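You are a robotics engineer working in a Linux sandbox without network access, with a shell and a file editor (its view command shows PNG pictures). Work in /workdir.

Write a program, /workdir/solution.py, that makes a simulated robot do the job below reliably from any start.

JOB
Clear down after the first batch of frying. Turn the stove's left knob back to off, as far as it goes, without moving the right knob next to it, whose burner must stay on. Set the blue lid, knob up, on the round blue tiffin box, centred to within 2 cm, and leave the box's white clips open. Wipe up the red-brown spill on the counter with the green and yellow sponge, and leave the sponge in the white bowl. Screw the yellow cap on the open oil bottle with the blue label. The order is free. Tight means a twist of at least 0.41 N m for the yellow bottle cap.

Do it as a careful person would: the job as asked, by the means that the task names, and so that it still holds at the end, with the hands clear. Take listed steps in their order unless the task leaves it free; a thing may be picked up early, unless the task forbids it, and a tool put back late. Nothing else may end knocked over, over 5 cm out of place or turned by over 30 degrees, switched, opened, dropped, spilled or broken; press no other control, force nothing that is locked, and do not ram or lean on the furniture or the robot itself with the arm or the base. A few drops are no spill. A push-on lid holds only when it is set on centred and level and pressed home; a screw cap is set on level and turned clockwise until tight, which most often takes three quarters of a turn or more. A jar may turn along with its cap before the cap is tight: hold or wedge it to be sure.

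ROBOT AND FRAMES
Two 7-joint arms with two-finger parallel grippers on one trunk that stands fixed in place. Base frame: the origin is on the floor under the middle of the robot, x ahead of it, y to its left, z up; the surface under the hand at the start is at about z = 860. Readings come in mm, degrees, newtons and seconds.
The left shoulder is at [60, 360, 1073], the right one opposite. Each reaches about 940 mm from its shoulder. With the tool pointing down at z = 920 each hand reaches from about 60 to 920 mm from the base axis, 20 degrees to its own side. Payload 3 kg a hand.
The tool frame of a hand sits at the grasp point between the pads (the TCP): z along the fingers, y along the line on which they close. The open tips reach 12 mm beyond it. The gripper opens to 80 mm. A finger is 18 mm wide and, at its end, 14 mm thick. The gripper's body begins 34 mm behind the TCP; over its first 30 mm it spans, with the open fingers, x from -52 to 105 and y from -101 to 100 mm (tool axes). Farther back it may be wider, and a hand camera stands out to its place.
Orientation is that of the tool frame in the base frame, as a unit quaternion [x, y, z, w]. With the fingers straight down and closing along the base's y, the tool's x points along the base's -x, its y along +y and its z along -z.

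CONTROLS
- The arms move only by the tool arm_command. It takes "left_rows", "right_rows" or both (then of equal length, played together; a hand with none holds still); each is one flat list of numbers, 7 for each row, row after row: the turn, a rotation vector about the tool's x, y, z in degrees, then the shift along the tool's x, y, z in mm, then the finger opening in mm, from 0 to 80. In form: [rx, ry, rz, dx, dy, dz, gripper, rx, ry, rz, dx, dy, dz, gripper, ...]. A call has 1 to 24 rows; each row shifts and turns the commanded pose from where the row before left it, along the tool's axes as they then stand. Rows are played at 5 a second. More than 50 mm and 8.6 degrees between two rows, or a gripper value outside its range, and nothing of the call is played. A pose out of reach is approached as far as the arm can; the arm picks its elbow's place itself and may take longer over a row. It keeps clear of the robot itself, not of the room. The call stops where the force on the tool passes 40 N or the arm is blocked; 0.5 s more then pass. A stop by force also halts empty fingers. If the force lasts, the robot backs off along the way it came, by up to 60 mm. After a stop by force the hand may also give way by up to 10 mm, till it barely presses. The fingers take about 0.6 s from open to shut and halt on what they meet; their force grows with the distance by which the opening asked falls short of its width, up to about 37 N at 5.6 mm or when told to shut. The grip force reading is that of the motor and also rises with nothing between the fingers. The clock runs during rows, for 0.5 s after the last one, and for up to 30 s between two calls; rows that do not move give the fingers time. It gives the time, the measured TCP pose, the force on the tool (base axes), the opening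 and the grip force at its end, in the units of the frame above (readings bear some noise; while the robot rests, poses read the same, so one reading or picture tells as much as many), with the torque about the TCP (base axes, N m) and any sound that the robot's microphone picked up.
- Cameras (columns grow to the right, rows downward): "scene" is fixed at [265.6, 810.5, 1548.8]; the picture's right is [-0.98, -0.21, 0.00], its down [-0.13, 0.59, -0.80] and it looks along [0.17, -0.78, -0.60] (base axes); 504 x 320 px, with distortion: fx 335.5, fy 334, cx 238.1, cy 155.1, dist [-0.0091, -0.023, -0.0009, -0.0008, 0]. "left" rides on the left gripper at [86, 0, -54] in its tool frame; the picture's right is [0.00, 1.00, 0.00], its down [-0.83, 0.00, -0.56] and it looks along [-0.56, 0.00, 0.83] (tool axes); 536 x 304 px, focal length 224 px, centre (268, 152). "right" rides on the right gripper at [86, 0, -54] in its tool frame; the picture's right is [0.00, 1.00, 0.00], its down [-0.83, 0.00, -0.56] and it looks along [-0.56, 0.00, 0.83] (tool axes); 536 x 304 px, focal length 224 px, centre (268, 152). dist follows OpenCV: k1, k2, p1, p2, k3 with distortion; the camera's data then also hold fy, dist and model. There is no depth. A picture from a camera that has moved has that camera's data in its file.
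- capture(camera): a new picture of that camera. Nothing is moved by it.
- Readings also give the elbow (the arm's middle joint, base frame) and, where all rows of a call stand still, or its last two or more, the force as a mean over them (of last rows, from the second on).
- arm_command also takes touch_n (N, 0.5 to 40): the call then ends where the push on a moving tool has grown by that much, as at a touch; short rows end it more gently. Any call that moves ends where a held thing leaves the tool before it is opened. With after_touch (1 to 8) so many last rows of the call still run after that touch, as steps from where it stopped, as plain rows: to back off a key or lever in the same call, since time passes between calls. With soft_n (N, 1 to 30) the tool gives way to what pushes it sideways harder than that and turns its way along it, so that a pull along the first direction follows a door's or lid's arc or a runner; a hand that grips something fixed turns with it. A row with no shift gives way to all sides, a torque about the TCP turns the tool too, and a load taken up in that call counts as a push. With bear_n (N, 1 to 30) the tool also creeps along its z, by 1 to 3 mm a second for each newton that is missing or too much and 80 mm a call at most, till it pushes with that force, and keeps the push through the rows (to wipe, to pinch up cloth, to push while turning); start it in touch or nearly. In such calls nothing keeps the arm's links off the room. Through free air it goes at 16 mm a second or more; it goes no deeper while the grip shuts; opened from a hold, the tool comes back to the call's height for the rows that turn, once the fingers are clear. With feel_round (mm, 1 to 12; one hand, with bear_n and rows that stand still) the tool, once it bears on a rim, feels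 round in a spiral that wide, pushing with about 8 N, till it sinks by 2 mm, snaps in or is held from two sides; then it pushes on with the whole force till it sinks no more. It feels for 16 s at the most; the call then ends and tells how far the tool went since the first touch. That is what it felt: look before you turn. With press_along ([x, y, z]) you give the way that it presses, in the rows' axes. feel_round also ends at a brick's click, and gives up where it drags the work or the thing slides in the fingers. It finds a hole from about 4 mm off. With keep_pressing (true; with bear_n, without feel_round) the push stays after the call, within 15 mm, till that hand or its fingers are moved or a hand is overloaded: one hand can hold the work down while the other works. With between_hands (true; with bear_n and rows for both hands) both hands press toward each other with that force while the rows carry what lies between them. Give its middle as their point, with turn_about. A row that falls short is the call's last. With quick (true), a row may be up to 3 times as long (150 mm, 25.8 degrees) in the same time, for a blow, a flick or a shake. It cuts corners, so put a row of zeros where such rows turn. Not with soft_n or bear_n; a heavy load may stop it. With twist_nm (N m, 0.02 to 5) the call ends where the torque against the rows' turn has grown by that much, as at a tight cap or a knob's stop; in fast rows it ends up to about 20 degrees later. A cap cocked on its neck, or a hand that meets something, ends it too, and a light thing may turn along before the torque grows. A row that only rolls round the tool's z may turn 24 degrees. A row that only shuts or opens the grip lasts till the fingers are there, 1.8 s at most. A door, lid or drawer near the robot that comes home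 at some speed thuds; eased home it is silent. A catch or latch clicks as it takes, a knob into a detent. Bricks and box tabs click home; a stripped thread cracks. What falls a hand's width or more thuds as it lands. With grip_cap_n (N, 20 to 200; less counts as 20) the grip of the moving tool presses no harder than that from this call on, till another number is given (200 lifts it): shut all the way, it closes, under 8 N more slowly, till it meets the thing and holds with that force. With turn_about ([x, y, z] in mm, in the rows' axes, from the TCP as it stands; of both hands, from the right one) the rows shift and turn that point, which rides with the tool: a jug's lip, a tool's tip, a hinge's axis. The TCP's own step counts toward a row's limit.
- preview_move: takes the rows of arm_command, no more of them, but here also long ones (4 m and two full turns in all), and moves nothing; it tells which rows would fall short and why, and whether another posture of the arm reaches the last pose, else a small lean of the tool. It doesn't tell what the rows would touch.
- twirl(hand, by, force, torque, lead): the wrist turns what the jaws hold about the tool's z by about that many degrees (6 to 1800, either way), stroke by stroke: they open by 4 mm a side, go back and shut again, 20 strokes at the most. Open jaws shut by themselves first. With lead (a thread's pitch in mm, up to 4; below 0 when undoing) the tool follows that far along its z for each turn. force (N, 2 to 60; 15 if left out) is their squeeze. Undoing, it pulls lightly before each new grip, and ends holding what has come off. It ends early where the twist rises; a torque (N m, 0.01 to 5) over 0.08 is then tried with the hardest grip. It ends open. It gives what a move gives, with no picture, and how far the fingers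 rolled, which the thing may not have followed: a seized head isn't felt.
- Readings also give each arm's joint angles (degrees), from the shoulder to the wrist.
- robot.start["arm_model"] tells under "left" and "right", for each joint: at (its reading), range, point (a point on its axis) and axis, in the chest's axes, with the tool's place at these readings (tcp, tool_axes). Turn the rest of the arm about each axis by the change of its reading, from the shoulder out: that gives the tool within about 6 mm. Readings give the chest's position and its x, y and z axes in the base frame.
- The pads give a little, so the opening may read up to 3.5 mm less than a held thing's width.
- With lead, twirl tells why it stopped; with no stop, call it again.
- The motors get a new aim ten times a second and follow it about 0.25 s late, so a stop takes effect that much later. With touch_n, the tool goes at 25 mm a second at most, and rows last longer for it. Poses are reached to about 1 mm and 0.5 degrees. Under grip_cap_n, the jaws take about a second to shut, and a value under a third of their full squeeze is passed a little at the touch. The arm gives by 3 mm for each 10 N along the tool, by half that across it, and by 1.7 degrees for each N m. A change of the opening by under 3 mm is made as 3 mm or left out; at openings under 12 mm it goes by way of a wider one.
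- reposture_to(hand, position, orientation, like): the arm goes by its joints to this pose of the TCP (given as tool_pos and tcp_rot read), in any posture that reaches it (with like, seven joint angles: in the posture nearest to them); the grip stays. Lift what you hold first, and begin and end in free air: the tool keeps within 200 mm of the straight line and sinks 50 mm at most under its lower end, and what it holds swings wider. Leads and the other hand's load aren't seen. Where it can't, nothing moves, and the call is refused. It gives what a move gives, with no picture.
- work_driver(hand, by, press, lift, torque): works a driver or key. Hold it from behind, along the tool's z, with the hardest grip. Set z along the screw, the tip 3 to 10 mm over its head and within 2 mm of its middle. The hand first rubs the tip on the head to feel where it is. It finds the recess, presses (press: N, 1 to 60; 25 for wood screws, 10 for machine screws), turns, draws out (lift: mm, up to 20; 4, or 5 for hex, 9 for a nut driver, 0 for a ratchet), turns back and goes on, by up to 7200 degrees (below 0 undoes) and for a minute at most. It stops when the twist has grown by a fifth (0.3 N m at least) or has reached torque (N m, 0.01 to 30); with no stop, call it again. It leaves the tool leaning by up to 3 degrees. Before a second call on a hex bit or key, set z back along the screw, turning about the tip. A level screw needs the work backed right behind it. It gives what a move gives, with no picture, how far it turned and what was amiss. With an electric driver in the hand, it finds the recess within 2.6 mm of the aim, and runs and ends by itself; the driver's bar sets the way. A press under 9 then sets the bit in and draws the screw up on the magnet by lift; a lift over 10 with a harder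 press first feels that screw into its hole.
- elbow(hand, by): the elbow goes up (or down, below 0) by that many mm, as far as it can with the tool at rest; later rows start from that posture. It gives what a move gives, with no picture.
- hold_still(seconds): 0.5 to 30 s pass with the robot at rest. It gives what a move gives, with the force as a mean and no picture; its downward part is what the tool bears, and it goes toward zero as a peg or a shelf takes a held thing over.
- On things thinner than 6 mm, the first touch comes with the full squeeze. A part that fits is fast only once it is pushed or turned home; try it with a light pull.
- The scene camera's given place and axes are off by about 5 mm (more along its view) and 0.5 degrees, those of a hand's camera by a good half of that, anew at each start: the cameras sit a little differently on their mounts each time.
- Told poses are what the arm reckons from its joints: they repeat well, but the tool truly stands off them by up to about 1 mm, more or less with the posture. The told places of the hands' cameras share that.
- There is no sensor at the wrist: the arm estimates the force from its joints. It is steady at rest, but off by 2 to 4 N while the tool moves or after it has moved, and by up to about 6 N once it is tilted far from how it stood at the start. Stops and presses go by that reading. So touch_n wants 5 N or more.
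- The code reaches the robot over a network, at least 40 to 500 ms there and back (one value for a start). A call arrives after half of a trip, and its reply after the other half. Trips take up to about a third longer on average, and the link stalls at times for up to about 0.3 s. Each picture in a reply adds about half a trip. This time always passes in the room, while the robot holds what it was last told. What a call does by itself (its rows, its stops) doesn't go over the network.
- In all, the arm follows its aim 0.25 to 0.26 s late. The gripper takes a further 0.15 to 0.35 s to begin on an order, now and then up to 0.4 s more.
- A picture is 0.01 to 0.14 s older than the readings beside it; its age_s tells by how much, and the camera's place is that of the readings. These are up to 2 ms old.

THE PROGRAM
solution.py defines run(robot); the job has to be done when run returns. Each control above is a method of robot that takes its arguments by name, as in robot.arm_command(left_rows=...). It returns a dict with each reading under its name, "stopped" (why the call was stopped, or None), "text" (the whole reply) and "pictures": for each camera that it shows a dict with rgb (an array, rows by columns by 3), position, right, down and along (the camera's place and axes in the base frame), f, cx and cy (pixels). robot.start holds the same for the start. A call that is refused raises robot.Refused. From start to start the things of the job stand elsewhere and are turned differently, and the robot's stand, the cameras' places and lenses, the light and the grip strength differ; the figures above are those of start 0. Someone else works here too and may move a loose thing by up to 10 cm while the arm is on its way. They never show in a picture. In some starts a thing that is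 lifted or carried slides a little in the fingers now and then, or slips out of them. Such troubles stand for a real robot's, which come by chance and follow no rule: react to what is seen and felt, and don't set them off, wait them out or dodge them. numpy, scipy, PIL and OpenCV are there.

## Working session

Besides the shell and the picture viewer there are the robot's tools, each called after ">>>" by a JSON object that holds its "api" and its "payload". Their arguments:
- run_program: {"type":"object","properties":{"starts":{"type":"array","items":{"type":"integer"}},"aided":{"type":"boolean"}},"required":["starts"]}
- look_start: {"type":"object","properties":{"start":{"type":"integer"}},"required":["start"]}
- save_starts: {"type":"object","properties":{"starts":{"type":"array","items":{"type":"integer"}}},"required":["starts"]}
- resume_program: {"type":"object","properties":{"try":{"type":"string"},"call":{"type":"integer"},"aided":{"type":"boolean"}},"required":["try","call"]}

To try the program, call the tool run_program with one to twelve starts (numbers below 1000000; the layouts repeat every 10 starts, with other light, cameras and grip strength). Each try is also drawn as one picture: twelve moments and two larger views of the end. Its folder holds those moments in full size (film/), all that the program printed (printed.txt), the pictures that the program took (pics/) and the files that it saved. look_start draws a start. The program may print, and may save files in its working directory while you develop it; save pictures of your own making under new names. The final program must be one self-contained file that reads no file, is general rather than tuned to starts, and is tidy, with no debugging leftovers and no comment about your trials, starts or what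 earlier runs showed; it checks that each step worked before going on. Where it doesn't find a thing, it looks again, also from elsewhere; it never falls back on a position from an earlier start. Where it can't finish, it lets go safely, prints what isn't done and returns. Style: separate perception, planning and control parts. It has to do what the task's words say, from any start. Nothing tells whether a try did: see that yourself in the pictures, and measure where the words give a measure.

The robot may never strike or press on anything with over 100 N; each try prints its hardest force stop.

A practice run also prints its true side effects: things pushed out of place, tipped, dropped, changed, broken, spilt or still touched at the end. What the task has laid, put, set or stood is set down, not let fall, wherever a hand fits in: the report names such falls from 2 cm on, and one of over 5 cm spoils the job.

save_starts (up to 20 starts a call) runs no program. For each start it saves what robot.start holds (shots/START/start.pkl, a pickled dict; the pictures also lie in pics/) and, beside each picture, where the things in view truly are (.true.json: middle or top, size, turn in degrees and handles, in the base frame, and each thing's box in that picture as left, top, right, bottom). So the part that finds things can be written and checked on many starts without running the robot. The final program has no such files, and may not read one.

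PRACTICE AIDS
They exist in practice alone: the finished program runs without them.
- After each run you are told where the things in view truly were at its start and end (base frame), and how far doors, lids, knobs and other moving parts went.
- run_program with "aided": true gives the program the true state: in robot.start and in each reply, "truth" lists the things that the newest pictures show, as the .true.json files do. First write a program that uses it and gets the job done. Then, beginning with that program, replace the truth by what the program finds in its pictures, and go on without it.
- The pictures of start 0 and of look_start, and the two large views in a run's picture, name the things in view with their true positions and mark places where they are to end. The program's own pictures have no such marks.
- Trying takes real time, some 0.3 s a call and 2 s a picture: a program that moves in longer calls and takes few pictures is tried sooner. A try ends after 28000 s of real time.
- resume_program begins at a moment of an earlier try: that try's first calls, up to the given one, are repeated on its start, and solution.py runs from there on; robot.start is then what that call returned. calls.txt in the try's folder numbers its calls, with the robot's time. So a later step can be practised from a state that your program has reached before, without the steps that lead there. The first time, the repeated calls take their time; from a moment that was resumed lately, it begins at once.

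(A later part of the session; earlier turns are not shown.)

>>> {"api": "run_program", "payload": {"starts": [900,901,902,903,904,905,906,907,908,909,910,911]}}

```text
start 900: the program ran to its end; ended at 445 s after 242 calls; force stops 0; side effects: none; picture: runs/076_start900/film.png
truly, at the start (base frame, mm): left stove knob middle [934.0, 5.0, 906.0], turned to 90.0 degrees (shut 0.0, open 170.0); tiffin lid middle [325.0, 308.0, 879.0], turned 164.0 degrees; blue tiffin box middle [626.0, 216.0, 903.0], turned -175.0 degrees; sponge middle [319.0, 7.0, 876.0]; mixing bowl top [385.0, -388.0, 868.0], turned -125.0 degrees; blue oil bottle middle [406.0, -117.0, 961.0], turned -8.0 degrees; right stove knob middle [934.0, -85.0, 906.0], turned to 90.0 degrees (shut 0.0, open 170.0); side tiffin clip middle [528.0, 200.0, 906.0], turned to 100.0 degrees (shut 0.0, open 100.0); back tiffin clip middle [694.0, 144.0, 906.0], turned to 100.0 degrees (shut 0.0, open 100.0); front tiffin clip middle [667.0, 307.0, 906.0], turned to 100.0 degrees (shut 0.0, open 100.0); kadai pan middle [674.0, -240.0, 908.0], turned -90.0 degrees; mustard cup middle [602.0, -401.0, 885.0], turned -90.0 degrees; cereal bowl middle [385.0, -388.0, 894.0], turned -125.0 degrees; cumin cup middle [563.0, -449.0, 885.0], turned -90.0 degrees; coriander cup middle [663.0, -411.0, 885.0], turned -90.0 degrees
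truly, at the end (base frame, mm): left stove knob middle [934.0, 5.0, 906.0], turned to -0.0 degrees (shut 0.0, open 170.0); tiffin lid middle [628.0, 215.0, 960.0], turned 174.0 degrees; blue tiffin box middle [626.0, 216.0, 903.0], turned -175.0 degrees; sponge middle [385.0, -387.0, 900.0]; mixing bowl top [385.0, -388.0, 868.0], turned -125.0 degrees; blue oil bottle middle [406.0, -115.0, 961.0], turned -13.0 degrees; right stove knob middle [934.0, -85.0, 906.0], turned to 90.0 degrees (shut 0.0, open 170.0); yellow bottle cap middle [406.0, -115.0, 1057.0], turned -158.0 degrees; cereal bowl middle [385.0, -388.0, 894.0], turned -125.0 degrees; side tiffin clip middle [528.0, 200.0, 906.0], turned to 100.0 degrees (shut 0.0, open 100.0)
truly, parts that move: left stove knob turns from 0 (shut) to 170 (open) degrees: 90 at the start, -0 to 90 on the way, -0 at the end; right stove knob turns from 0 (shut) to 170 (open) degrees: 90 at the start, 90 to 90 on the way, 90 at the end; side tiffin clip turns from 0 (shut) to 100 (open) degrees: 100 at the start, 100 to 100 on the way, 100 at the end; back tiffin clip turns from 0 (shut) to 100 (open) degrees: 100 at the start, 100 to 100 on the way, 100 at the end; front tiffin clip turns from 0 (shut) to 100 (open) degrees: 100 at the start, 100 to 100 on the way, 100 at the end; left counter cupboard door turns from 0 (shut) to 108 (open) degrees: 0 at the start, 0 to 0 on the way, 0 at the end; top counter unit drawer slides from 0 (shut) to 475 (open) mm: 0 at the start, 0 to 0 on the way, 0 at the end
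Done: calibrate the hand cameras.
Done: turn the left knob off.
Done: wipe up the spill.
Done: leave the sponge in the bowl.
Done: screw the cap on the oil bottle.
Done: put back what was in the way.
Done: set the lid on the box.
Done: leave the box's clips open.

start 901: the program ran to its end; ended at 449 s after 237 calls; force stops 0; side effects: none; picture: runs/076_start901/film.png
truly, at the start (base frame, mm): left stove knob middle [934.0, 55.0, 906.0], turned to 90.0 degrees (shut 0.0, open 170.0); tiffin lid middle [320.0, 211.0, 879.0], turned 171.0 degrees; blue tiffin box middle [570.0, 243.0, 903.0], turned 57.0 degrees; sponge middle [318.0, 76.0, 876.0]; mixing bowl top [396.0, -414.0, 868.0], turned 163.0 degrees; blue oil bottle middle [314.0, -173.0, 961.0], turned 41.0 degrees; right stove knob middle [934.0, -35.0, 906.0], turned to 90.0 degrees (shut 0.0, open 170.0); front tiffin clip middle [615.0, 154.0, 906.0], turned to 100.0 degrees (shut 0.0, open 100.0); side tiffin clip middle [619.0, 330.0, 906.0], turned to 100.0 degrees (shut 0.0, open 100.0); back tiffin clip middle [471.0, 235.0, 906.0], turned to 100.0 degrees (shut 0.0, open 100.0); kadai pan middle [674.0, -190.0, 908.0], turned -90.0 degrees; mustard cup middle [602.0, -351.0, 885.0], turned -90.0 degrees; cumin cup middle [562.0, -400.0, 885.0], turned -90.0 degrees; yellow bottle cap middle [320.0, -80.0, 868.0], turned -90.0 degrees; cereal bowl middle [396.0, -414.0, 894.0], turned 163.0 degrees; coriander cup middle [663.0, -361.0, 885.0], turned -90.0 degrees
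truly, at the end (base frame, mm): left stove knob middle [934.0, 55.0, 906.0], turned to -0.0 degrees (shut 0.0, open 170.0); tiffin lid middle [572.0, 243.0, 960.0], turned 171.0 degrees; blue tiffin box middle [570.0, 243.0, 903.0], turned 57.0 degrees; sponge middle [397.0, -414.0, 900.0]; mixing bowl top [396.0, -414.0, 868.0], turned 163.0 degrees; blue oil bottle middle [314.0, -172.0, 961.0], turned 44.0 degrees; right stove knob middle [934.0, -35.0, 906.0], turned to 90.0 degrees (shut 0.0, open 170.0); yellow bottle cap middle [314.0, -172.0, 1057.0], turned -54.0 degrees; back tiffin clip middle [471.0, 235.0, 906.0], turned to 100.0 degrees (shut 0.0, open 100.0); cereal bowl middle [396.0, -414.0, 894.0], turned 163.0 degrees
truly, parts that move: left stove knob turns from 0 (shut) to 170 (open) degrees: 90 at the start, -0 to 90 on the way, -0 at the end; right stove knob turns from 0 (shut) to 170 (open) degrees: 90 at the start, 90 to 90 on the way, 90 at the end; front tiffin clip turns from 0 (shut) to 100 (open) degrees: 100 at the start, 100 to 100 on the way, 100 at the end; side tiffin clip turns from 0 (shut) to 100 (open) degrees: 100 at the start, 100 to 100 on the way, 100 at the end; back tiffin clip turns from 0 (shut) to 100 (open) degrees: 100 at the start, 100 to 100 on the way, 100 at the end; left counter cupboard door turns from 0 (shut) to 108 (open) degrees: 0 at the start, 0 to 0 on the way, 0 at the end; top counter unit drawer slides from 0 (shut) to 475 (open) mm: 0 at the start, 0 to 0 on the way, 0 at the end
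Done: calibrate the hand cameras.
Done: turn the left knob off.
Done: wipe up the spill.
Done: leave the sponge in the bowl.
Done: screw the cap on the oil bottle.
Done: put back what was in the way.
Done: set the lid on the box.
Done: leave the box's clips open.

start 902: the program ran to its end; ended at 418 s after 210 calls; force stops 0; side effects: none; picture: runs/076_start902/film.png
truly, at the start (base frame, mm): left stove knob middle [934.0, 105.0, 906.0], turned to 90.0 degrees (shut 0.0, open 170.0); tiffin lid middle [455.0, 273.0, 879.0], turned -45.0 degrees; blue tiffin box middle [762.0, 283.0, 903.0], turned 23.0 degrees; sponge middle [387.0, 59.0, 876.0]; mixing bowl top [345.0, -338.0, 868.0], turned 9.0 degrees; blue oil bottle middle [436.0, -71.0, 961.0], turned 99.0 degrees; right stove knob middle [934.0, 15.0, 906.0], turned to 90.0 degrees (shut 0.0, open 170.0); kadai pan middle [674.0, -140.0, 908.0], turned -90.0 degrees; mustard cup middle [602.0, -301.0, 885.0], turned -90.0 degrees; spice spoon middle [687.0, -381.0, 907.0], turned -110.0 degrees; coriander cup middle [663.0, -311.0, 885.0], turned -90.0 degrees; salt jar lid middle [879.0, -156.0, 967.0], turned -90.0 degrees; back tiffin clip middle [675.0, 331.0, 906.0], turned to 100.0 degrees (shut 0.0, open 100.0); chilli cup middle [624.0, -359.0, 885.0], turned -90.0 degrees; cumin cup middle [562.0, -350.0, 885.0], turned -90.0 degrees; round spice box middle [624.0, -359.0, 890.0], turned -90.0 degrees
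truly, at the end (base frame, mm): left stove knob middle [934.0, 105.0, 906.0], turned to -0.0 degrees (shut 0.0, open 170.0); tiffin lid middle [763.0, 284.0, 960.0], turned -45.0 degrees; blue tiffin box middle [762.0, 283.0, 903.0], turned 23.0 degrees; sponge middle [345.0, -339.0, 900.0]; mixing bowl top [345.0, -338.0, 868.0], turned 9.0 degrees; blue oil bottle middle [436.0, -71.0, 961.0], turned 103.0 degrees; right stove knob middle [934.0, 15.0, 906.0], turned to 90.0 degrees (shut 0.0, open 170.0); yellow bottle cap middle [436.0, -71.0, 1057.0], turned -69.0 degrees; cereal bowl middle [345.0, -338.0, 894.0], turned 9.0 degrees
truly, parts that move: left stove knob turns from 0 (shut) to 170 (open) degrees: 90 at the start, -0 to 90 on the way, -0 at the end; right stove knob turns from 0 (shut) to 170 (open) degrees: 90 at the start, 90 to 90 on the way, 90 at the end; back tiffin clip turns from 0 (shut) to 100 (open) degrees: 100 at the start, 100 to 100 on the way, 100 at the end; front tiffin clip turns from 0 (shut) to 100 (open) degrees: 100 at the start, 100 to 100 on the way, 100 at the end; side tiffin clip turns from 0 (shut) to 100 (open) degrees: 100 at the start, 100 to 100 on the way, 100 at the end; left counter cupboard door turns from 0 (shut) to 108 (open) degrees: 0 at the start, 0 to 0 on the way, 0 at the end
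Done: calibrate the hand cameras.
Done: turn the left knob off.
Done: wipe up the spill.
Done: leave the sponge in the bowl.
Done: screw the cap on the oil bottle.
Done: put back what was in the way.
Done: set the lid on the box.
Done: leave the box's clips open.

start 903: the program ran to its end; ended at 395 s after 220 calls; force stops 0; side effects: none; picture: runs/076_start903/film.png
truly, at the start (base frame, mm): left stove knob middle [934.0, 105.0, 906.0], turned to 90.0 degrees (shut 0.0, open 170.0); tiffin lid middle [386.0, 390.0, 879.0], turned 142.0 degrees; blue tiffin box middle [730.0, 315.0, 903.0], turned 83.0 degrees; sponge middle [362.0, 72.0, 876.0]; blue oil bottle middle [412.0, -147.0, 961.0], turned -31.0 degrees; right stove knob middle [934.0, 15.0, 906.0], turned to 90.0 degrees (shut 0.0, open 170.0); back tiffin clip middle [645.0, 264.0, 906.0], turned to 100.0 degrees (shut 0.0, open 100.0); kadai pan middle [674.0, -140.0, 908.0], turned -90.0 degrees; mustard cup middle [602.0, -301.0, 885.0], turned -90.0 degrees; coriander cup middle [663.0, -311.0, 885.0], turned -90.0 degrees; cumin cup middle [562.0, -350.0, 885.0], turned -90.0 degrees; side tiffin clip middle [735.0, 414.0, 906.0], turned to 100.0 degrees (shut 0.0, open 100.0); front tiffin clip middle [810.0, 255.0, 906.0], turned to 100.0 degrees (shut 0.0, open 100.0); chilli cup middle [624.0, -359.0, 885.0], turned -90.0 degrees; spice spoon middle [687.0, -381.0, 907.0], turned -110.0 degrees; cereal bowl middle [410.0, -331.0, 894.0], turned 4.0 degrees
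truly, at the end (base frame, mm): left stove knob middle [934.0, 105.0, 906.0], turned to -0.0 degrees (shut 0.0, open 170.0); tiffin lid middle [731.0, 316.0, 960.0], turned 140.0 degrees; blue tiffin box middle [730.0, 315.0, 903.0], turned 83.0 degrees; sponge middle [410.0, -331.0, 900.0]; mixing bowl top [410.0, -331.0, 868.0], turned 4.0 degrees; blue oil bottle middle [413.0, -146.0, 961.0], turned -32.0 degrees; right stove knob middle [934.0, 15.0, 906.0], turned to 90.0 degrees (shut 0.0, open 170.0); yellow bottle cap middle [413.0, -146.0, 1057.0], turned -84.0 degrees; cereal bowl middle [410.0, -331.0, 894.0], turned 4.0 degrees
truly, parts that move: left stove knob turns from 0 (shut) to 170 (open) degrees: 90 at the start, -0 to 90 on the way, -0 at the end; right stove knob turns from 0 (shut) to 170 (open) degrees: 90 at the start, 90 to 90 on the way, 90 at the end; back tiffin clip turns from 0 (shut) to 100 (open) degrees: 100 at the start, 100 to 100 on the way, 100 at the end; side tiffin clip turns from 0 (shut) to 100 (open) degrees: 100 at the start, 100 to 100 on the way, 100 at the end; front tiffin clip turns from 0 (shut) to 100 (open) degrees: 100 at the start, 100 to 100 on the way, 100 at the end; left counter cupboard door turns from 0 (shut) to 108 (open) degrees: 0 at the start, 0 to 0 on the way, 0 at the end
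Done: calibrate the hand cameras.
Done: turn the left knob off.
Done: wipe up the spill.
Done: leave the sponge in the bowl.
Done: screw the cap on the oil bottle.
Done: put back what was in the way.
Done: set the lid on the box.
Done: leave the box's clips open.

start 904: the program ran to its end; ended at 370 s after 203 calls; force stops 0; side effects: none; picture: runs/076_start904/film.png
truly, at the start (base frame, mm): left stove knob middle [934.0, 5.0, 906.0], turned to 90.0 degrees (shut 0.0, open 170.0); tiffin lid middle [349.0, 285.0, 879.0], turned -93.0 degrees; blue tiffin box middle [568.0, 132.0, 903.0], turned -4.0 degrees; sponge middle [275.0, 72.0, 876.0]; blue oil bottle middle [454.0, -218.0, 961.0], turned -115.0 degrees; right stove knob middle [934.0, -85.0, 906.0], turned to 90.0 degrees (shut 0.0, open 170.0); back tiffin clip middle [512.0, 214.0, 906.0], turned to 100.0 degrees (shut 0.0, open 100.0); front tiffin clip middle [513.0, 49.0, 906.0], turned to 100.0 degrees (shut 0.0, open 100.0); kadai pan middle [674.0, -240.0, 908.0], turned -90.0 degrees; mustard cup middle [602.0, -401.0, 885.0], turned -90.0 degrees; side tiffin clip middle [668.0, 133.0, 906.0], turned to 100.0 degrees (shut 0.0, open 100.0); coriander cup middle [663.0, -411.0, 885.0], turned -90.0 degrees; cumin cup middle [562.0, -450.0, 885.0], turned -90.0 degrees; spice spoon middle [687.0, -481.0, 907.0], turned -110.0 degrees; chilli cup middle [624.0, -459.0, 885.0], turned -90.0 degrees; round spice box middle [624.0, -459.0, 890.0], turned -90.0 degrees
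truly, at the end (base frame, mm): left stove knob middle [934.0, 5.0, 906.0], turned to -0.0 degrees (shut 0.0, open 170.0); tiffin lid middle [570.0, 132.0, 960.0], turned -93.0 degrees; blue tiffin box middle [568.0, 132.0, 903.0], turned -4.0 degrees; sponge middle [397.0, -371.0, 900.0]; mixing bowl top [397.0, -372.0, 868.0], turned 93.0 degrees; blue oil bottle middle [454.0, -218.0, 961.0], turned -119.0 degrees; right stove knob middle [934.0, -85.0, 906.0], turned to 90.0 degrees (shut 0.0, open 170.0); yellow bottle cap middle [454.0, -218.0, 1057.0], turned -85.0 degrees; cereal bowl middle [397.0, -372.0, 894.0], turned 93.0 degrees; back tiffin clip middle [512.0, 214.0, 906.0], turned to 100.0 degrees (shut 0.0, open 100.0)
truly, parts that move: left stove knob turns from 0 (shut) to 170 (open) degrees: 90 at the start, -0 to 90 on the way, -0 at the end; right stove knob turns from 0 (shut) to 170 (open) degrees: 90 at the start, 90 to 90 on the way, 90 at the end; back tiffin clip turns from 0 (shut) to 100 (open) degrees: 100 at the start, 100 to 100 on the way, 100 at the end; front tiffin clip turns from 0 (shut) to 100 (open) degrees: 100 at the start, 100 to 100 on the way, 100 at the end; side tiffin clip turns from 0 (shut) to 100 (open) degrees: 100 at the start, 100 to 100 on the way, 100 at the end; left counter cupboard door turns from 0 (shut) to 108 (open) degrees: 0 at the start, 0 to 0 on the way, 0 at the end; top counter unit drawer slides from 0 (shut) to 475 (open) mm: 0 at the start, 0 to 0 on the way, 0 at the end; second counter unit drawer slides from 0 (shut) to 475 (open) mm: 0 at the start, 0 to 0 on the way, 0 at the end
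Done: calibrate the hand cameras.
Done: turn the left knob off.
Done: wipe up the spill.
Done: leave the sponge in the bowl.
Done: screw the cap on the oil bottle.
Done: put back what was in the way.
Done: set the lid on the box.
Done: leave the box's clips open.

start 905: the program ran to its end; ended at 420 s after 228 calls; force stops 0; side effects: none; picture: runs/076_start905/film.png
truly, at the start (base frame, mm): left stove knob middle [934.0, 55.0, 906.0], turned to 90.0 degrees (shut 0.0, open 170.0); tiffin lid middle [309.0, 357.0, 879.0], turned 19.0 degrees; blue tiffin box middle [668.0, 266.0, 903.0], turned -76.0 degrees; sponge middle [365.0, 98.0, 876.0]; blue oil bottle middle [314.0, -169.0, 961.0], turned -83.0 degrees; right stove knob middle [934.0, -35.0, 906.0], turned to 90.0 degrees (shut 0.0, open 170.0); front tiffin clip middle [572.0, 294.0, 906.0], turned to 100.0 degrees (shut 0.0, open 100.0); side tiffin clip middle [698.0, 171.0, 906.0], turned to 100.0 degrees (shut 0.0, open 100.0); kadai pan middle [674.0, -190.0, 908.0], turned -90.0 degrees; mustard cup middle [602.0, -351.0, 885.0], turned -90.0 degrees; back tiffin clip middle [730.0, 344.0, 906.0], turned to 100.0 degrees (shut 0.0, open 100.0); cumin cup middle [562.0, -400.0, 885.0], turned -90.0 degrees; coriander cup middle [663.0, -361.0, 885.0], turned -90.0 degrees; yellow bottle cap middle [320.0, -80.0, 868.0], turned -90.0 degrees; chilli cup middle [624.0, -409.0, 885.0], turned -90.0 degrees; cereal bowl middle [317.0, -397.0, 894.0], turned -38.0 degrees
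truly, at the end (base frame, mm): left stove knob middle [934.0, 55.0, 906.0], turned to -0.0 degrees (shut 0.0, open 170.0); tiffin lid middle [671.0, 267.0, 960.0], turned 22.0 degrees; blue tiffin box middle [668.0, 266.0, 903.0], turned -76.0 degrees; sponge middle [316.0, -397.0, 900.0]; mixing bowl top [317.0, -397.0, 868.0], turned -38.0 degrees; blue oil bottle middle [314.0, -168.0, 961.0], turned -76.0 degrees; right stove knob middle [934.0, -35.0, 906.0], turned to 90.0 degrees (shut 0.0, open 170.0); yellow bottle cap middle [314.0, -168.0, 1057.0], turned -87.0 degrees; cereal bowl middle [317.0, -397.0, 894.0], turned -38.0 degrees; front tiffin clip middle [572.0, 294.0, 906.0], turned to 100.0 degrees (shut 0.0, open 100.0)
truly, parts that move: left stove knob turns from 0 (shut) to 170 (open) degrees: 90 at the start, -0 to 90 on the way, -0 at the end; right stove knob turns from 0 (shut) to 170 (open) degrees: 90 at the start, 90 to 90 on the way, 90 at the end; front tiffin clip turns from 0 (shut) to 100 (open) degrees: 100 at the start, 100 to 100 on the way, 100 at the end; side tiffin clip turns from 0 (shut) to 100 (open) degrees: 100 at the start, 100 to 100 on the way, 100 at the end; back tiffin clip turns from 0 (shut) to 100 (open) degrees: 100 at the start, 100 to 100 on the way, 100 at the end; left counter cupboard door turns from 0 (shut) to 108 (open) degrees: 0 at the start, 0 to 0 on the way, 0 at the end; top counter unit drawer slides from 0 (shut) to 475 (open) mm: 0 at the start, 0 to 0 on the way, 0 at the end
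Done: calibrate the hand cameras.
Done: turn the left knob off.
Done: wipe up the spill.
Done: leave the sponge in the bowl.
Done: screw the cap on the oil bottle.
Done: put back what was in the way.
Done: set the lid on the box.
Done: leave the box's clips open.

start 906: the program ran to its end; ended at 398 s after 213 calls; force stops 0; side effects: none; picture: runs/076_start906/film.png
truly, at the start (base frame, mm): left stove knob middle [934.0, 105.0, 906.0], turned to 90.0 degrees (shut 0.0, open 170.0); tiffin lid middle [314.0, 291.0, 879.0], turned -148.0 degrees; blue tiffin box middle [515.0, 253.0, 903.0], turned 20.0 degrees; sponge middle [320.0, 96.0, 876.0]; mixing bowl top [353.0, -352.0, 868.0], turned -15.0 degrees; blue oil bottle middle [475.0, -112.0, 961.0], turned -87.0 degrees; right stove knob middle [934.0, 15.0, 906.0], turned to 90.0 degrees (shut 0.0, open 170.0); front tiffin clip middle [498.0, 155.0, 906.0], turned to 100.0 degrees (shut 0.0, open 100.0); back tiffin clip middle [430.0, 305.0, 906.0], turned to 100.0 degrees (shut 0.0, open 100.0); kadai pan middle [674.0, -140.0, 908.0], turned -90.0 degrees; side tiffin clip middle [606.0, 294.0, 906.0], turned to 100.0 degrees (shut 0.0, open 100.0); mustard cup middle [602.0, -301.0, 885.0], turned -90.0 degrees; coriander cup middle [663.0, -311.0, 885.0], turned -90.0 degrees; spice spoon middle [687.0, -381.0, 907.0], turned -110.0 degrees; cumin cup middle [562.0, -350.0, 885.0], turned -90.0 degrees; chilli cup middle [624.0, -359.0, 885.0], turned -90.0 degrees
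truly, at the end (base frame, mm): left stove knob middle [934.0, 105.0, 906.0], turned to -0.0 degrees (shut 0.0, open 170.0); tiffin lid middle [515.0, 253.0, 960.0], turned -148.0 degrees; blue tiffin box middle [515.0, 253.0, 903.0], turned 20.0 degrees; sponge middle [352.0, -354.0, 900.0]; mixing bowl top [353.0, -352.0, 868.0], turned -15.0 degrees; blue oil bottle middle [475.0, -111.0, 961.0], turned -85.0 degrees; right stove knob middle [934.0, 15.0, 906.0], turned to 90.0 degrees (shut 0.0, open 170.0); yellow bottle cap middle [475.0, -111.0, 1057.0], turned -88.0 degrees; back tiffin clip middle [430.0, 305.0, 906.0], turned to 100.0 degrees (shut 0.0, open 100.0); cereal bowl middle [353.0, -352.0, 894.0], turned -15.0 degrees; front tiffin clip middle [498.0, 155.0, 906.0], turned to 100.0 degrees (shut 0.0, open 100.0)
truly, parts that move: left stove knob turns from 0 (shut) to 170 (open) degrees: 90 at the start, -0 to 90 on the way, -0 at the end; right stove knob turns from 0 (shut) to 170 (open) degrees: 90 at the start, 90 to 90 on the way, 90 at the end; front tiffin clip turns from 0 (shut) to 100 (open) degrees: 100 at the start, 100 to 100 on the way, 100 at the end; back tiffin clip turns from 0 (shut) to 100 (open) degrees: 100 at the start, 100 to 100 on the way, 100 at the end; side tiffin clip turns from 0 (shut) to 100 (open) degrees: 100 at the start, 100 to 100 on the way, 100 at the end; left counter cupboard door turns from 0 (shut) to 108 (open) degrees: 0 at the start, 0 to 0 on the way, 0 at the end
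Done: calibrate the hand cameras.
Done: turn the left knob off.
Done: wipe up the spill.
Done: leave the sponge in the bowl.
Done: screw the cap on the oil bottle.
Done: put back what was in the way.
Done: set the lid on the box.
Done: leave the box's clips open.

start 907: the program ran to its end; ended at 474 s after 237 calls; force stops 0; side effects: none; picture: runs/076_start907/film.png
truly, at the start (base frame, mm): left stove knob middle [934.0, 105.0, 906.0], turned to 90.0 degrees (shut 0.0, open 170.0); tiffin lid middle [385.0, 274.0, 879.0], turned 87.0 degrees; blue tiffin box middle [599.0, 272.0, 903.0], turned 19.0 degrees; sponge middle [311.0, 110.0, 876.0]; blue oil bottle middle [358.0, -104.0, 961.0], turned -94.0 degrees; right stove knob middle [934.0, 15.0, 906.0], turned to 90.0 degrees (shut 0.0, open 170.0); mustard cup middle [602.0, -301.0, 885.0], turned -90.0 degrees; kadai pan middle [674.0, -140.0, 908.0], turned -90.0 degrees; back tiffin clip middle [515.0, 326.0, 906.0], turned to 100.0 degrees (shut 0.0, open 100.0); front tiffin clip middle [580.0, 174.0, 906.0], turned to 100.0 degrees (shut 0.0, open 100.0); cumin cup middle [563.0, -349.0, 885.0], turned -90.0 degrees; coriander cup middle [663.0, -311.0, 885.0], turned -90.0 degrees; spice spoon middle [687.0, -381.0, 907.0], turned -110.0 degrees; chilli cup middle [624.0, -359.0, 885.0], turned -90.0 degrees; round spice box middle [624.0, -359.0, 890.0], turned -90.0 degrees; side tiffin clip middle [691.0, 311.0, 906.0], turned to 100.0 degrees (shut 0.0, open 100.0)
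truly, at the end (base frame, mm): left stove knob middle [934.0, 105.0, 906.0], turned to -0.0 degrees (shut 0.0, open 170.0); tiffin lid middle [601.0, 271.0, 960.0], turned 87.0 degrees; blue tiffin box middle [599.0, 272.0, 903.0], turned 19.0 degrees; sponge middle [318.0, -316.0, 901.0]; mixing bowl top [318.0, -315.0, 868.0], turned -141.0 degrees; blue oil bottle middle [359.0, -104.0, 961.0], turned -94.0 degrees; right stove knob middle [934.0, 15.0, 906.0], turned to 90.0 degrees (shut 0.0, open 170.0); yellow bottle cap middle [359.0, -104.0, 1057.0], turned -95.0 degrees; cereal bowl middle [318.0, -315.0, 894.0], turned -141.0 degrees; back tiffin clip middle [515.0, 326.0, 906.0], turned to 100.0 degrees (shut 0.0, open 100.0)
truly, parts that move: left stove knob turns from 0 (shut) to 170 (open) degrees: 90 at the start, -0 to 90 on the way, -0 at the end; right stove knob turns from 0 (shut) to 170 (open) degrees: 90 at the start, 90 to 90 on the way, 90 at the end; back tiffin clip turns from 0 (shut) to 100 (open) degrees: 100 at the start, 100 to 100 on the way, 100 at the end; front tiffin clip turns from 0 (shut) to 100 (open) degrees: 100 at the start, 100 to 100 on the way, 100 at the end; side tiffin clip turns from 0 (shut) to 100 (open) degrees: 100 at the start, 100 to 100 on the way, 100 at the end; left counter cupboard door turns from 0 (shut) to 108 (open) degrees: 0 at the start, 0 to 0 on the way, 0 at the end
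Done: calibrate the hand cameras.
Done: turn the left knob off.
Done: wipe up the spill.
Done: leave the sponge in the bowl.
Done: screw the cap on the oil bottle.
Done: put back what was in the way.
Done: set the lid on the box.
Done: leave the box's clips open.

start 908: the program ran to its end; ended at 475 s after 255 calls; force stops 0; side effects: none; picture: runs/076_start908/film.png
truly, at the start (base frame, mm): left stove knob middle [934.0, 105.0, 906.0], turned to 90.0 degrees (shut 0.0, open 170.0); tiffin lid middle [401.0, 318.0, 879.0], turned 81.0 degrees; blue tiffin box middle [658.0, 301.0, 903.0], turned -18.0 degrees; sponge middle [306.0, 165.0, 876.0]; mixing bowl top [416.0, -320.0, 868.0], turned 95.0 degrees; blue oil bottle middle [400.0, -71.0, 961.0], turned -170.0 degrees; right stove knob middle [934.0, 15.0, 906.0], turned to 90.0 degrees (shut 0.0, open 170.0); kadai pan middle [674.0, -140.0, 908.0], turned -90.0 degrees; mustard cup middle [602.0, -301.0, 885.0], turned -90.0 degrees; cereal bowl middle [416.0, -320.0, 894.0], turned 95.0 degrees; cumin cup middle [562.0, -350.0, 885.0], turned -90.0 degrees; front tiffin clip middle [584.0, 234.0, 906.0], turned to 100.0 degrees (shut 0.0, open 100.0); coriander cup middle [663.0, -311.0, 885.0], turned -90.0 degrees; back tiffin clip middle [624.0, 394.0, 906.0], turned to 100.0 degrees (shut 0.0, open 100.0); chilli cup middle [624.0, -359.0, 885.0], turned -90.0 degrees; round spice box middle [624.0, -359.0, 890.0], turned -90.0 degrees
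truly, at the end (base frame, mm): left stove knob middle [934.0, 105.0, 906.0], turned to -0.0 degrees (shut 0.0, open 170.0); tiffin lid middle [659.0, 303.0, 963.0], turned 81.0 degrees; blue tiffin box middle [658.0, 301.0, 903.0], turned -18.0 degrees; sponge middle [416.0, -320.0, 900.0]; mixing bowl top [416.0, -320.0, 868.0], turned 95.0 degrees; blue oil bottle middle [400.0, -71.0, 961.0], turned -168.0 degrees; right stove knob middle [934.0, 15.0, 906.0], turned to 90.0 degrees (shut 0.0, open 170.0); yellow bottle cap middle [400.0, -71.0, 1057.0], turned -136.0 degrees; cereal bowl middle [416.0, -320.0, 894.0], turned 95.0 degrees; front tiffin clip middle [584.0, 234.0, 906.0], turned to 100.0 degrees (shut 0.0, open 100.0)
truly, parts that move: left stove knob turns from 0 (shut) to 170 (open) degrees: 90 at the start, -0 to 90 on the way, -0 at the end; right stove knob turns from 0 (shut) to 170 (open) degrees: 90 at the start, 90 to 90 on the way, 90 at the end; front tiffin clip turns from 0 (shut) to 100 (open) degrees: 100 at the start, 100 to 100 on the way, 100 at the end; back tiffin clip turns from 0 (shut) to 100 (open) degrees: 100 at the start, 100 to 100 on the way, 100 at the end; side tiffin clip turns from 0 (shut) to 100 (open) degrees: 100 at the start, 100 to 100 on the way, 100 at the end; left counter cupboard door turns from 0 (shut) to 108 (open) degrees: 0 at the start, 0 to 0 on the way, 0 at the end
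Done: calibrate the hand cameras.
Done: turn the left knob off.
Done: wipe up the spill.
Done: leave the sponge in the bowl.
Done: screw the cap on the oil bottle.
Done: put back what was in the way.
Trying to set the lid on the box: the lid slipped out of the left hand.
Done: set the lid on the box.
Done: leave the box's clips open.

start 909: the program ran to its end; ended at 457 s after 233 calls; force stops 0; side effects: none; picture: runs/076_start909/film.png
truly, at the start (base frame, mm): left stove knob middle [934.0, 105.0, 906.0], turned to 90.0 degrees (shut 0.0, open 170.0); tiffin lid middle [441.0, 279.0, 879.0], turned -94.0 degrees; blue tiffin box middle [428.0, 489.0, 903.0], turned 39.0 degrees; sponge middle [364.0, 93.0, 876.0]; blue oil bottle middle [451.0, -49.0, 961.0], turned 92.0 degrees; right stove knob middle [934.0, 15.0, 906.0], turned to 90.0 degrees (shut 0.0, open 170.0); front tiffin clip middle [444.0, 391.0, 906.0], turned to 100.0 degrees (shut 0.0, open 100.0); kadai pan middle [674.0, -140.0, 908.0], turned -90.0 degrees; cereal bowl middle [330.0, -183.0, 894.0], turned -83.0 degrees; mustard cup middle [602.0, -301.0, 885.0], turned -90.0 degrees; yellow bottle cap middle [320.0, -30.0, 868.0], turned -90.0 degrees; back tiffin clip middle [331.0, 511.0, 906.0], turned to 100.0 degrees (shut 0.0, open 100.0); side tiffin clip middle [501.0, 557.0, 906.0], turned to 100.0 degrees (shut 0.0, open 100.0); blue work mat middle [734.0, -83.0, 861.0], turned -90.0 degrees; coriander cup middle [663.0, -311.0, 885.0], turned -90.0 degrees; cumin cup middle [562.0, -350.0, 885.0], turned -90.0 degrees
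truly, at the end (base frame, mm): left stove knob middle [934.0, 105.0, 906.0], turned to -0.0 degrees (shut 0.0, open 170.0); tiffin lid middle [428.0, 489.0, 960.0], turned -84.0 degrees; blue tiffin box middle [428.0, 489.0, 903.0], turned 39.0 degrees; sponge middle [329.0, -183.0, 900.0]; mixing bowl top [330.0, -183.0, 868.0], turned -83.0 degrees; blue oil bottle middle [451.0, -49.0, 961.0], turned 92.0 degrees; right stove knob middle [934.0, 15.0, 906.0], turned to 90.0 degrees (shut 0.0, open 170.0); yellow bottle cap middle [451.0, -49.0, 1057.0], turned -48.0 degrees; front tiffin clip middle [444.0, 391.0, 906.0], turned to 100.0 degrees (shut 0.0, open 100.0); cereal bowl middle [330.0, -183.0, 894.0], turned -83.0 degrees; back tiffin clip middle [331.0, 511.0, 906.0], turned to 100.0 degrees (shut 0.0, open 100.0)
truly, parts that move: left stove knob turns from 0 (shut) to 170 (open) degrees: 90 at the start, -0 to 90 on the way, -0 at the end; right stove knob turns from 0 (shut) to 170 (open) degrees: 90 at the start, 90 to 90 on the way, 90 at the end; front tiffin clip turns from 0 (shut) to 100 (open) degrees: 100 at the start, 100 to 100 on the way, 100 at the end; back tiffin clip turns from 0 (shut) to 100 (open) degrees: 100 at the start, 100 to 100 on the way, 100 at the end; side tiffin clip turns from 0 (shut) to 100 (open) degrees: 100 at the start, 100 to 100 on the way, 100 at the end; left counter cupboard door turns from 0 (shut) to 108 (open) degrees: 0 at the start, 0 to 0 on the way, 0 at the end; top counter unit drawer slides from 0 (shut) to 475 (open) mm: 0 at the start, 0 to 0 on the way, 0 at the end; second counter unit drawer slides from 0 (shut) to 475 (open) mm: 0 at the start, 0 to 0 on the way, 0 at the end
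Done: calibrate the hand cameras.
Done: turn the left knob off.
Done: wipe up the spill.
Done: leave the sponge in the bowl.
Done: screw the cap on the oil bottle.
Done: put back what was in the way.
Done: set the lid on the box.
Done: leave the box's clips open.

start 910: the program ran to its end; ended at 529 s after 240 calls; force stops 0; side effects: none; picture: runs/076_start910/film.png
truly, at the start (base frame, mm): left stove knob middle [934.0, 5.0, 906.0], turned to 90.0 degrees (shut 0.0, open 170.0); tiffin lid middle [325.0, 308.0, 879.0], turned 164.0 degrees; blue tiffin box middle [626.0, 216.0, 903.0], turned -175.0 degrees; sponge middle [319.0, 7.0, 876.0]; blue oil bottle middle [406.0, -117.0, 961.0], turned -8.0 degrees; right stove knob middle [934.0, -85.0, 906.0], turned to 90.0 degrees (shut 0.0, open 170.0); side tiffin clip middle [528.0, 200.0, 906.0], turned to 100.0 degrees (shut 0.0, open 100.0); back tiffin clip middle [694.0, 144.0, 906.0], turned to 100.0 degrees (shut 0.0, open 100.0); front tiffin clip middle [667.0, 307.0, 906.0], turned to 100.0 degrees (shut 0.0, open 100.0); kadai pan middle [674.0, -240.0, 908.0], turned -90.0 degrees; mustard cup middle [602.0, -401.0, 885.0], turned -90.0 degrees; salt jar lid middle [879.0, -256.0, 967.0], turned -90.0 degrees; semolina plate middle [665.0, 430.0, 873.0], turned -90.0 degrees
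truly, at the end (base frame, mm): left stove knob middle [934.0, 5.0, 906.0], turned to -0.0 degrees (shut 0.0, open 170.0); tiffin lid middle [627.0, 216.0, 960.0], turned 167.0 degrees; blue tiffin box middle [626.0, 216.0, 903.0], turned -175.0 degrees; sponge middle [384.0, -387.0, 900.0]; mixing bowl top [385.0, -388.0, 868.0], turned -125.0 degrees; blue oil bottle middle [406.0, -117.0, 961.0], turned -15.0 degrees; right stove knob middle [934.0, -85.0, 906.0], turned to 90.0 degrees (shut 0.0, open 170.0); yellow bottle cap middle [406.0, -117.0, 1057.0], turned -164.0 degrees; cereal bowl middle [385.0, -388.0, 894.0], turned -125.0 degrees; side tiffin clip middle [528.0, 200.0, 906.0], turned to 100.0 degrees (shut 0.0, open 100.0)
truly, parts that move: left stove knob turns from 0 (shut) to 170 (open) degrees: 90 at the start, -0 to 90 on the way, -0 at the end; right stove knob turns from 0 (shut) to 170 (open) degrees: 90 at the start, 90 to 90 on the way, 90 at the end; side tiffin clip turns from 0 (shut) to 100 (open) degrees: 100 at the start, 100 to 100 on the way, 100 at the end; back tiffin clip turns from 0 (shut) to 100 (open) degrees: 100 at the start, 100 to 100 on the way, 100 at the end; front tiffin clip turns from 0 (shut) to 100 (open) degrees: 100 at the start, 100 to 100 on the way, 100 at the end; left counter cupboard door turns from 0 (shut) to 108 (open) degrees: 0 at the start, 0 to 0 on the way, 0 at the end; top counter unit drawer slides from 0 (shut) to 475 (open) mm: 0 at the start, 0 to 0 on the way, 0 at the end
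Done: calibrate the hand cameras.
Done: turn the left knob off.
Done: wipe up the spill.
Done: leave the sponge in the bowl.
Done: screw the cap on the oil bottle.
Done: put back what was in the way.
Done: set the lid on the box.
Done: leave the box's clips open.

start 911: the program ran to its end; ended at 464 s after 233 calls; force stops 0; side effects: none; picture: runs/076_start911/film.png
truly, at the start (base frame, mm): left stove knob middle [934.0, 55.0, 906.0], turned to 90.0 degrees (shut 0.0, open 170.0); tiffin lid middle [320.0, 211.0, 879.0], turned 171.0 degrees; blue tiffin box middle [570.0, 243.0, 903.0], turned 57.0 degrees; sponge middle [318.0, 76.0, 876.0]; mixing bowl top [396.0, -414.0, 868.0], turned 163.0 degrees; blue oil bottle middle [314.0, -173.0, 961.0], turned 41.0 degrees; right stove knob middle [934.0, -35.0, 906.0], turned to 90.0 degrees (shut 0.0, open 170.0); front tiffin clip middle [615.0, 154.0, 906.0], turned to 100.0 degrees (shut 0.0, open 100.0); back tiffin clip middle [471.0, 235.0, 906.0], turned to 100.0 degrees (shut 0.0, open 100.0); side tiffin clip middle [619.0, 330.0, 906.0], turned to 100.0 degrees (shut 0.0, open 100.0); mustard cup middle [602.0, -351.0, 885.0], turned -90.0 degrees; spice spoon middle [687.0, -431.0, 907.0], turned -110.0 degrees; red bottle cap middle [754.0, -584.0, 1017.0], turned -90.0 degrees; cumin cup middle [562.0, -400.0, 885.0], turned -90.0 degrees; coriander cup middle [663.0, -361.0, 885.0], turned -90.0 degrees; chilli cup middle [624.0, -409.0, 885.0], turned -90.0 degrees
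truly, at the end (base frame, mm): left stove knob middle [934.0, 55.0, 906.0], turned to -0.0 degrees (shut 0.0, open 170.0); tiffin lid middle [571.0, 244.0, 960.0], turned 171.0 degrees; blue tiffin box middle [570.0, 243.0, 903.0], turned 57.0 degrees; sponge middle [397.0, -413.0, 901.0]; mixing bowl top [396.0, -414.0, 868.0], turned 163.0 degrees; blue oil bottle middle [314.0, -173.0, 961.0], turned 44.0 degrees; right stove knob middle [934.0, -35.0, 906.0], turned to 90.0 degrees (shut 0.0, open 170.0); yellow bottle cap middle [314.0, -173.0, 1057.0], turned -72.0 degrees; back tiffin clip middle [471.0, 235.0, 906.0], turned to 100.0 degrees (shut 0.0, open 100.0); cereal bowl middle [396.0, -414.0, 894.0], turned 163.0 degrees
truly, parts that move: left stove knob turns from 0 (shut) to 170 (open) degrees: 90 at the start, -0 to 90 on the way, -0 at the end; right stove knob turns from 0 (shut) to 170 (open) degrees: 90 at the start, 90 to 90 on the way, 90 at the end; front tiffin clip turns from 0 (shut) to 100 (open) degrees: 100 at the start, 100 to 100 on the way, 100 at the end; back tiffin clip turns from 0 (shut) to 100 (open) degrees: 100 at the start, 100 to 100 on the way, 100 at the end; side tiffin clip turns from 0 (shut) to 100 (open) degrees: 100 at the start, 100 to 100 on the way, 100 at the end; left counter cupboard door turns from 0 (shut) to 108 (open) degrees: 0 at the start, 0 to 0 on the way, 0 at the end; top counter unit drawer slides from 0 (shut) to 475 (open) mm: 0 at the start, 0 to 0 on the way, 0 at the end
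Done: calibrate the hand cameras.
Done: turn the left knob off.
Done: wipe up the spill.
Done: leave the sponge in the bowl.
Done: screw the cap on the oil bottle.
Done: put back what was in the way.
Done: set the lid on the box.
Done: leave the box's clips open.
```

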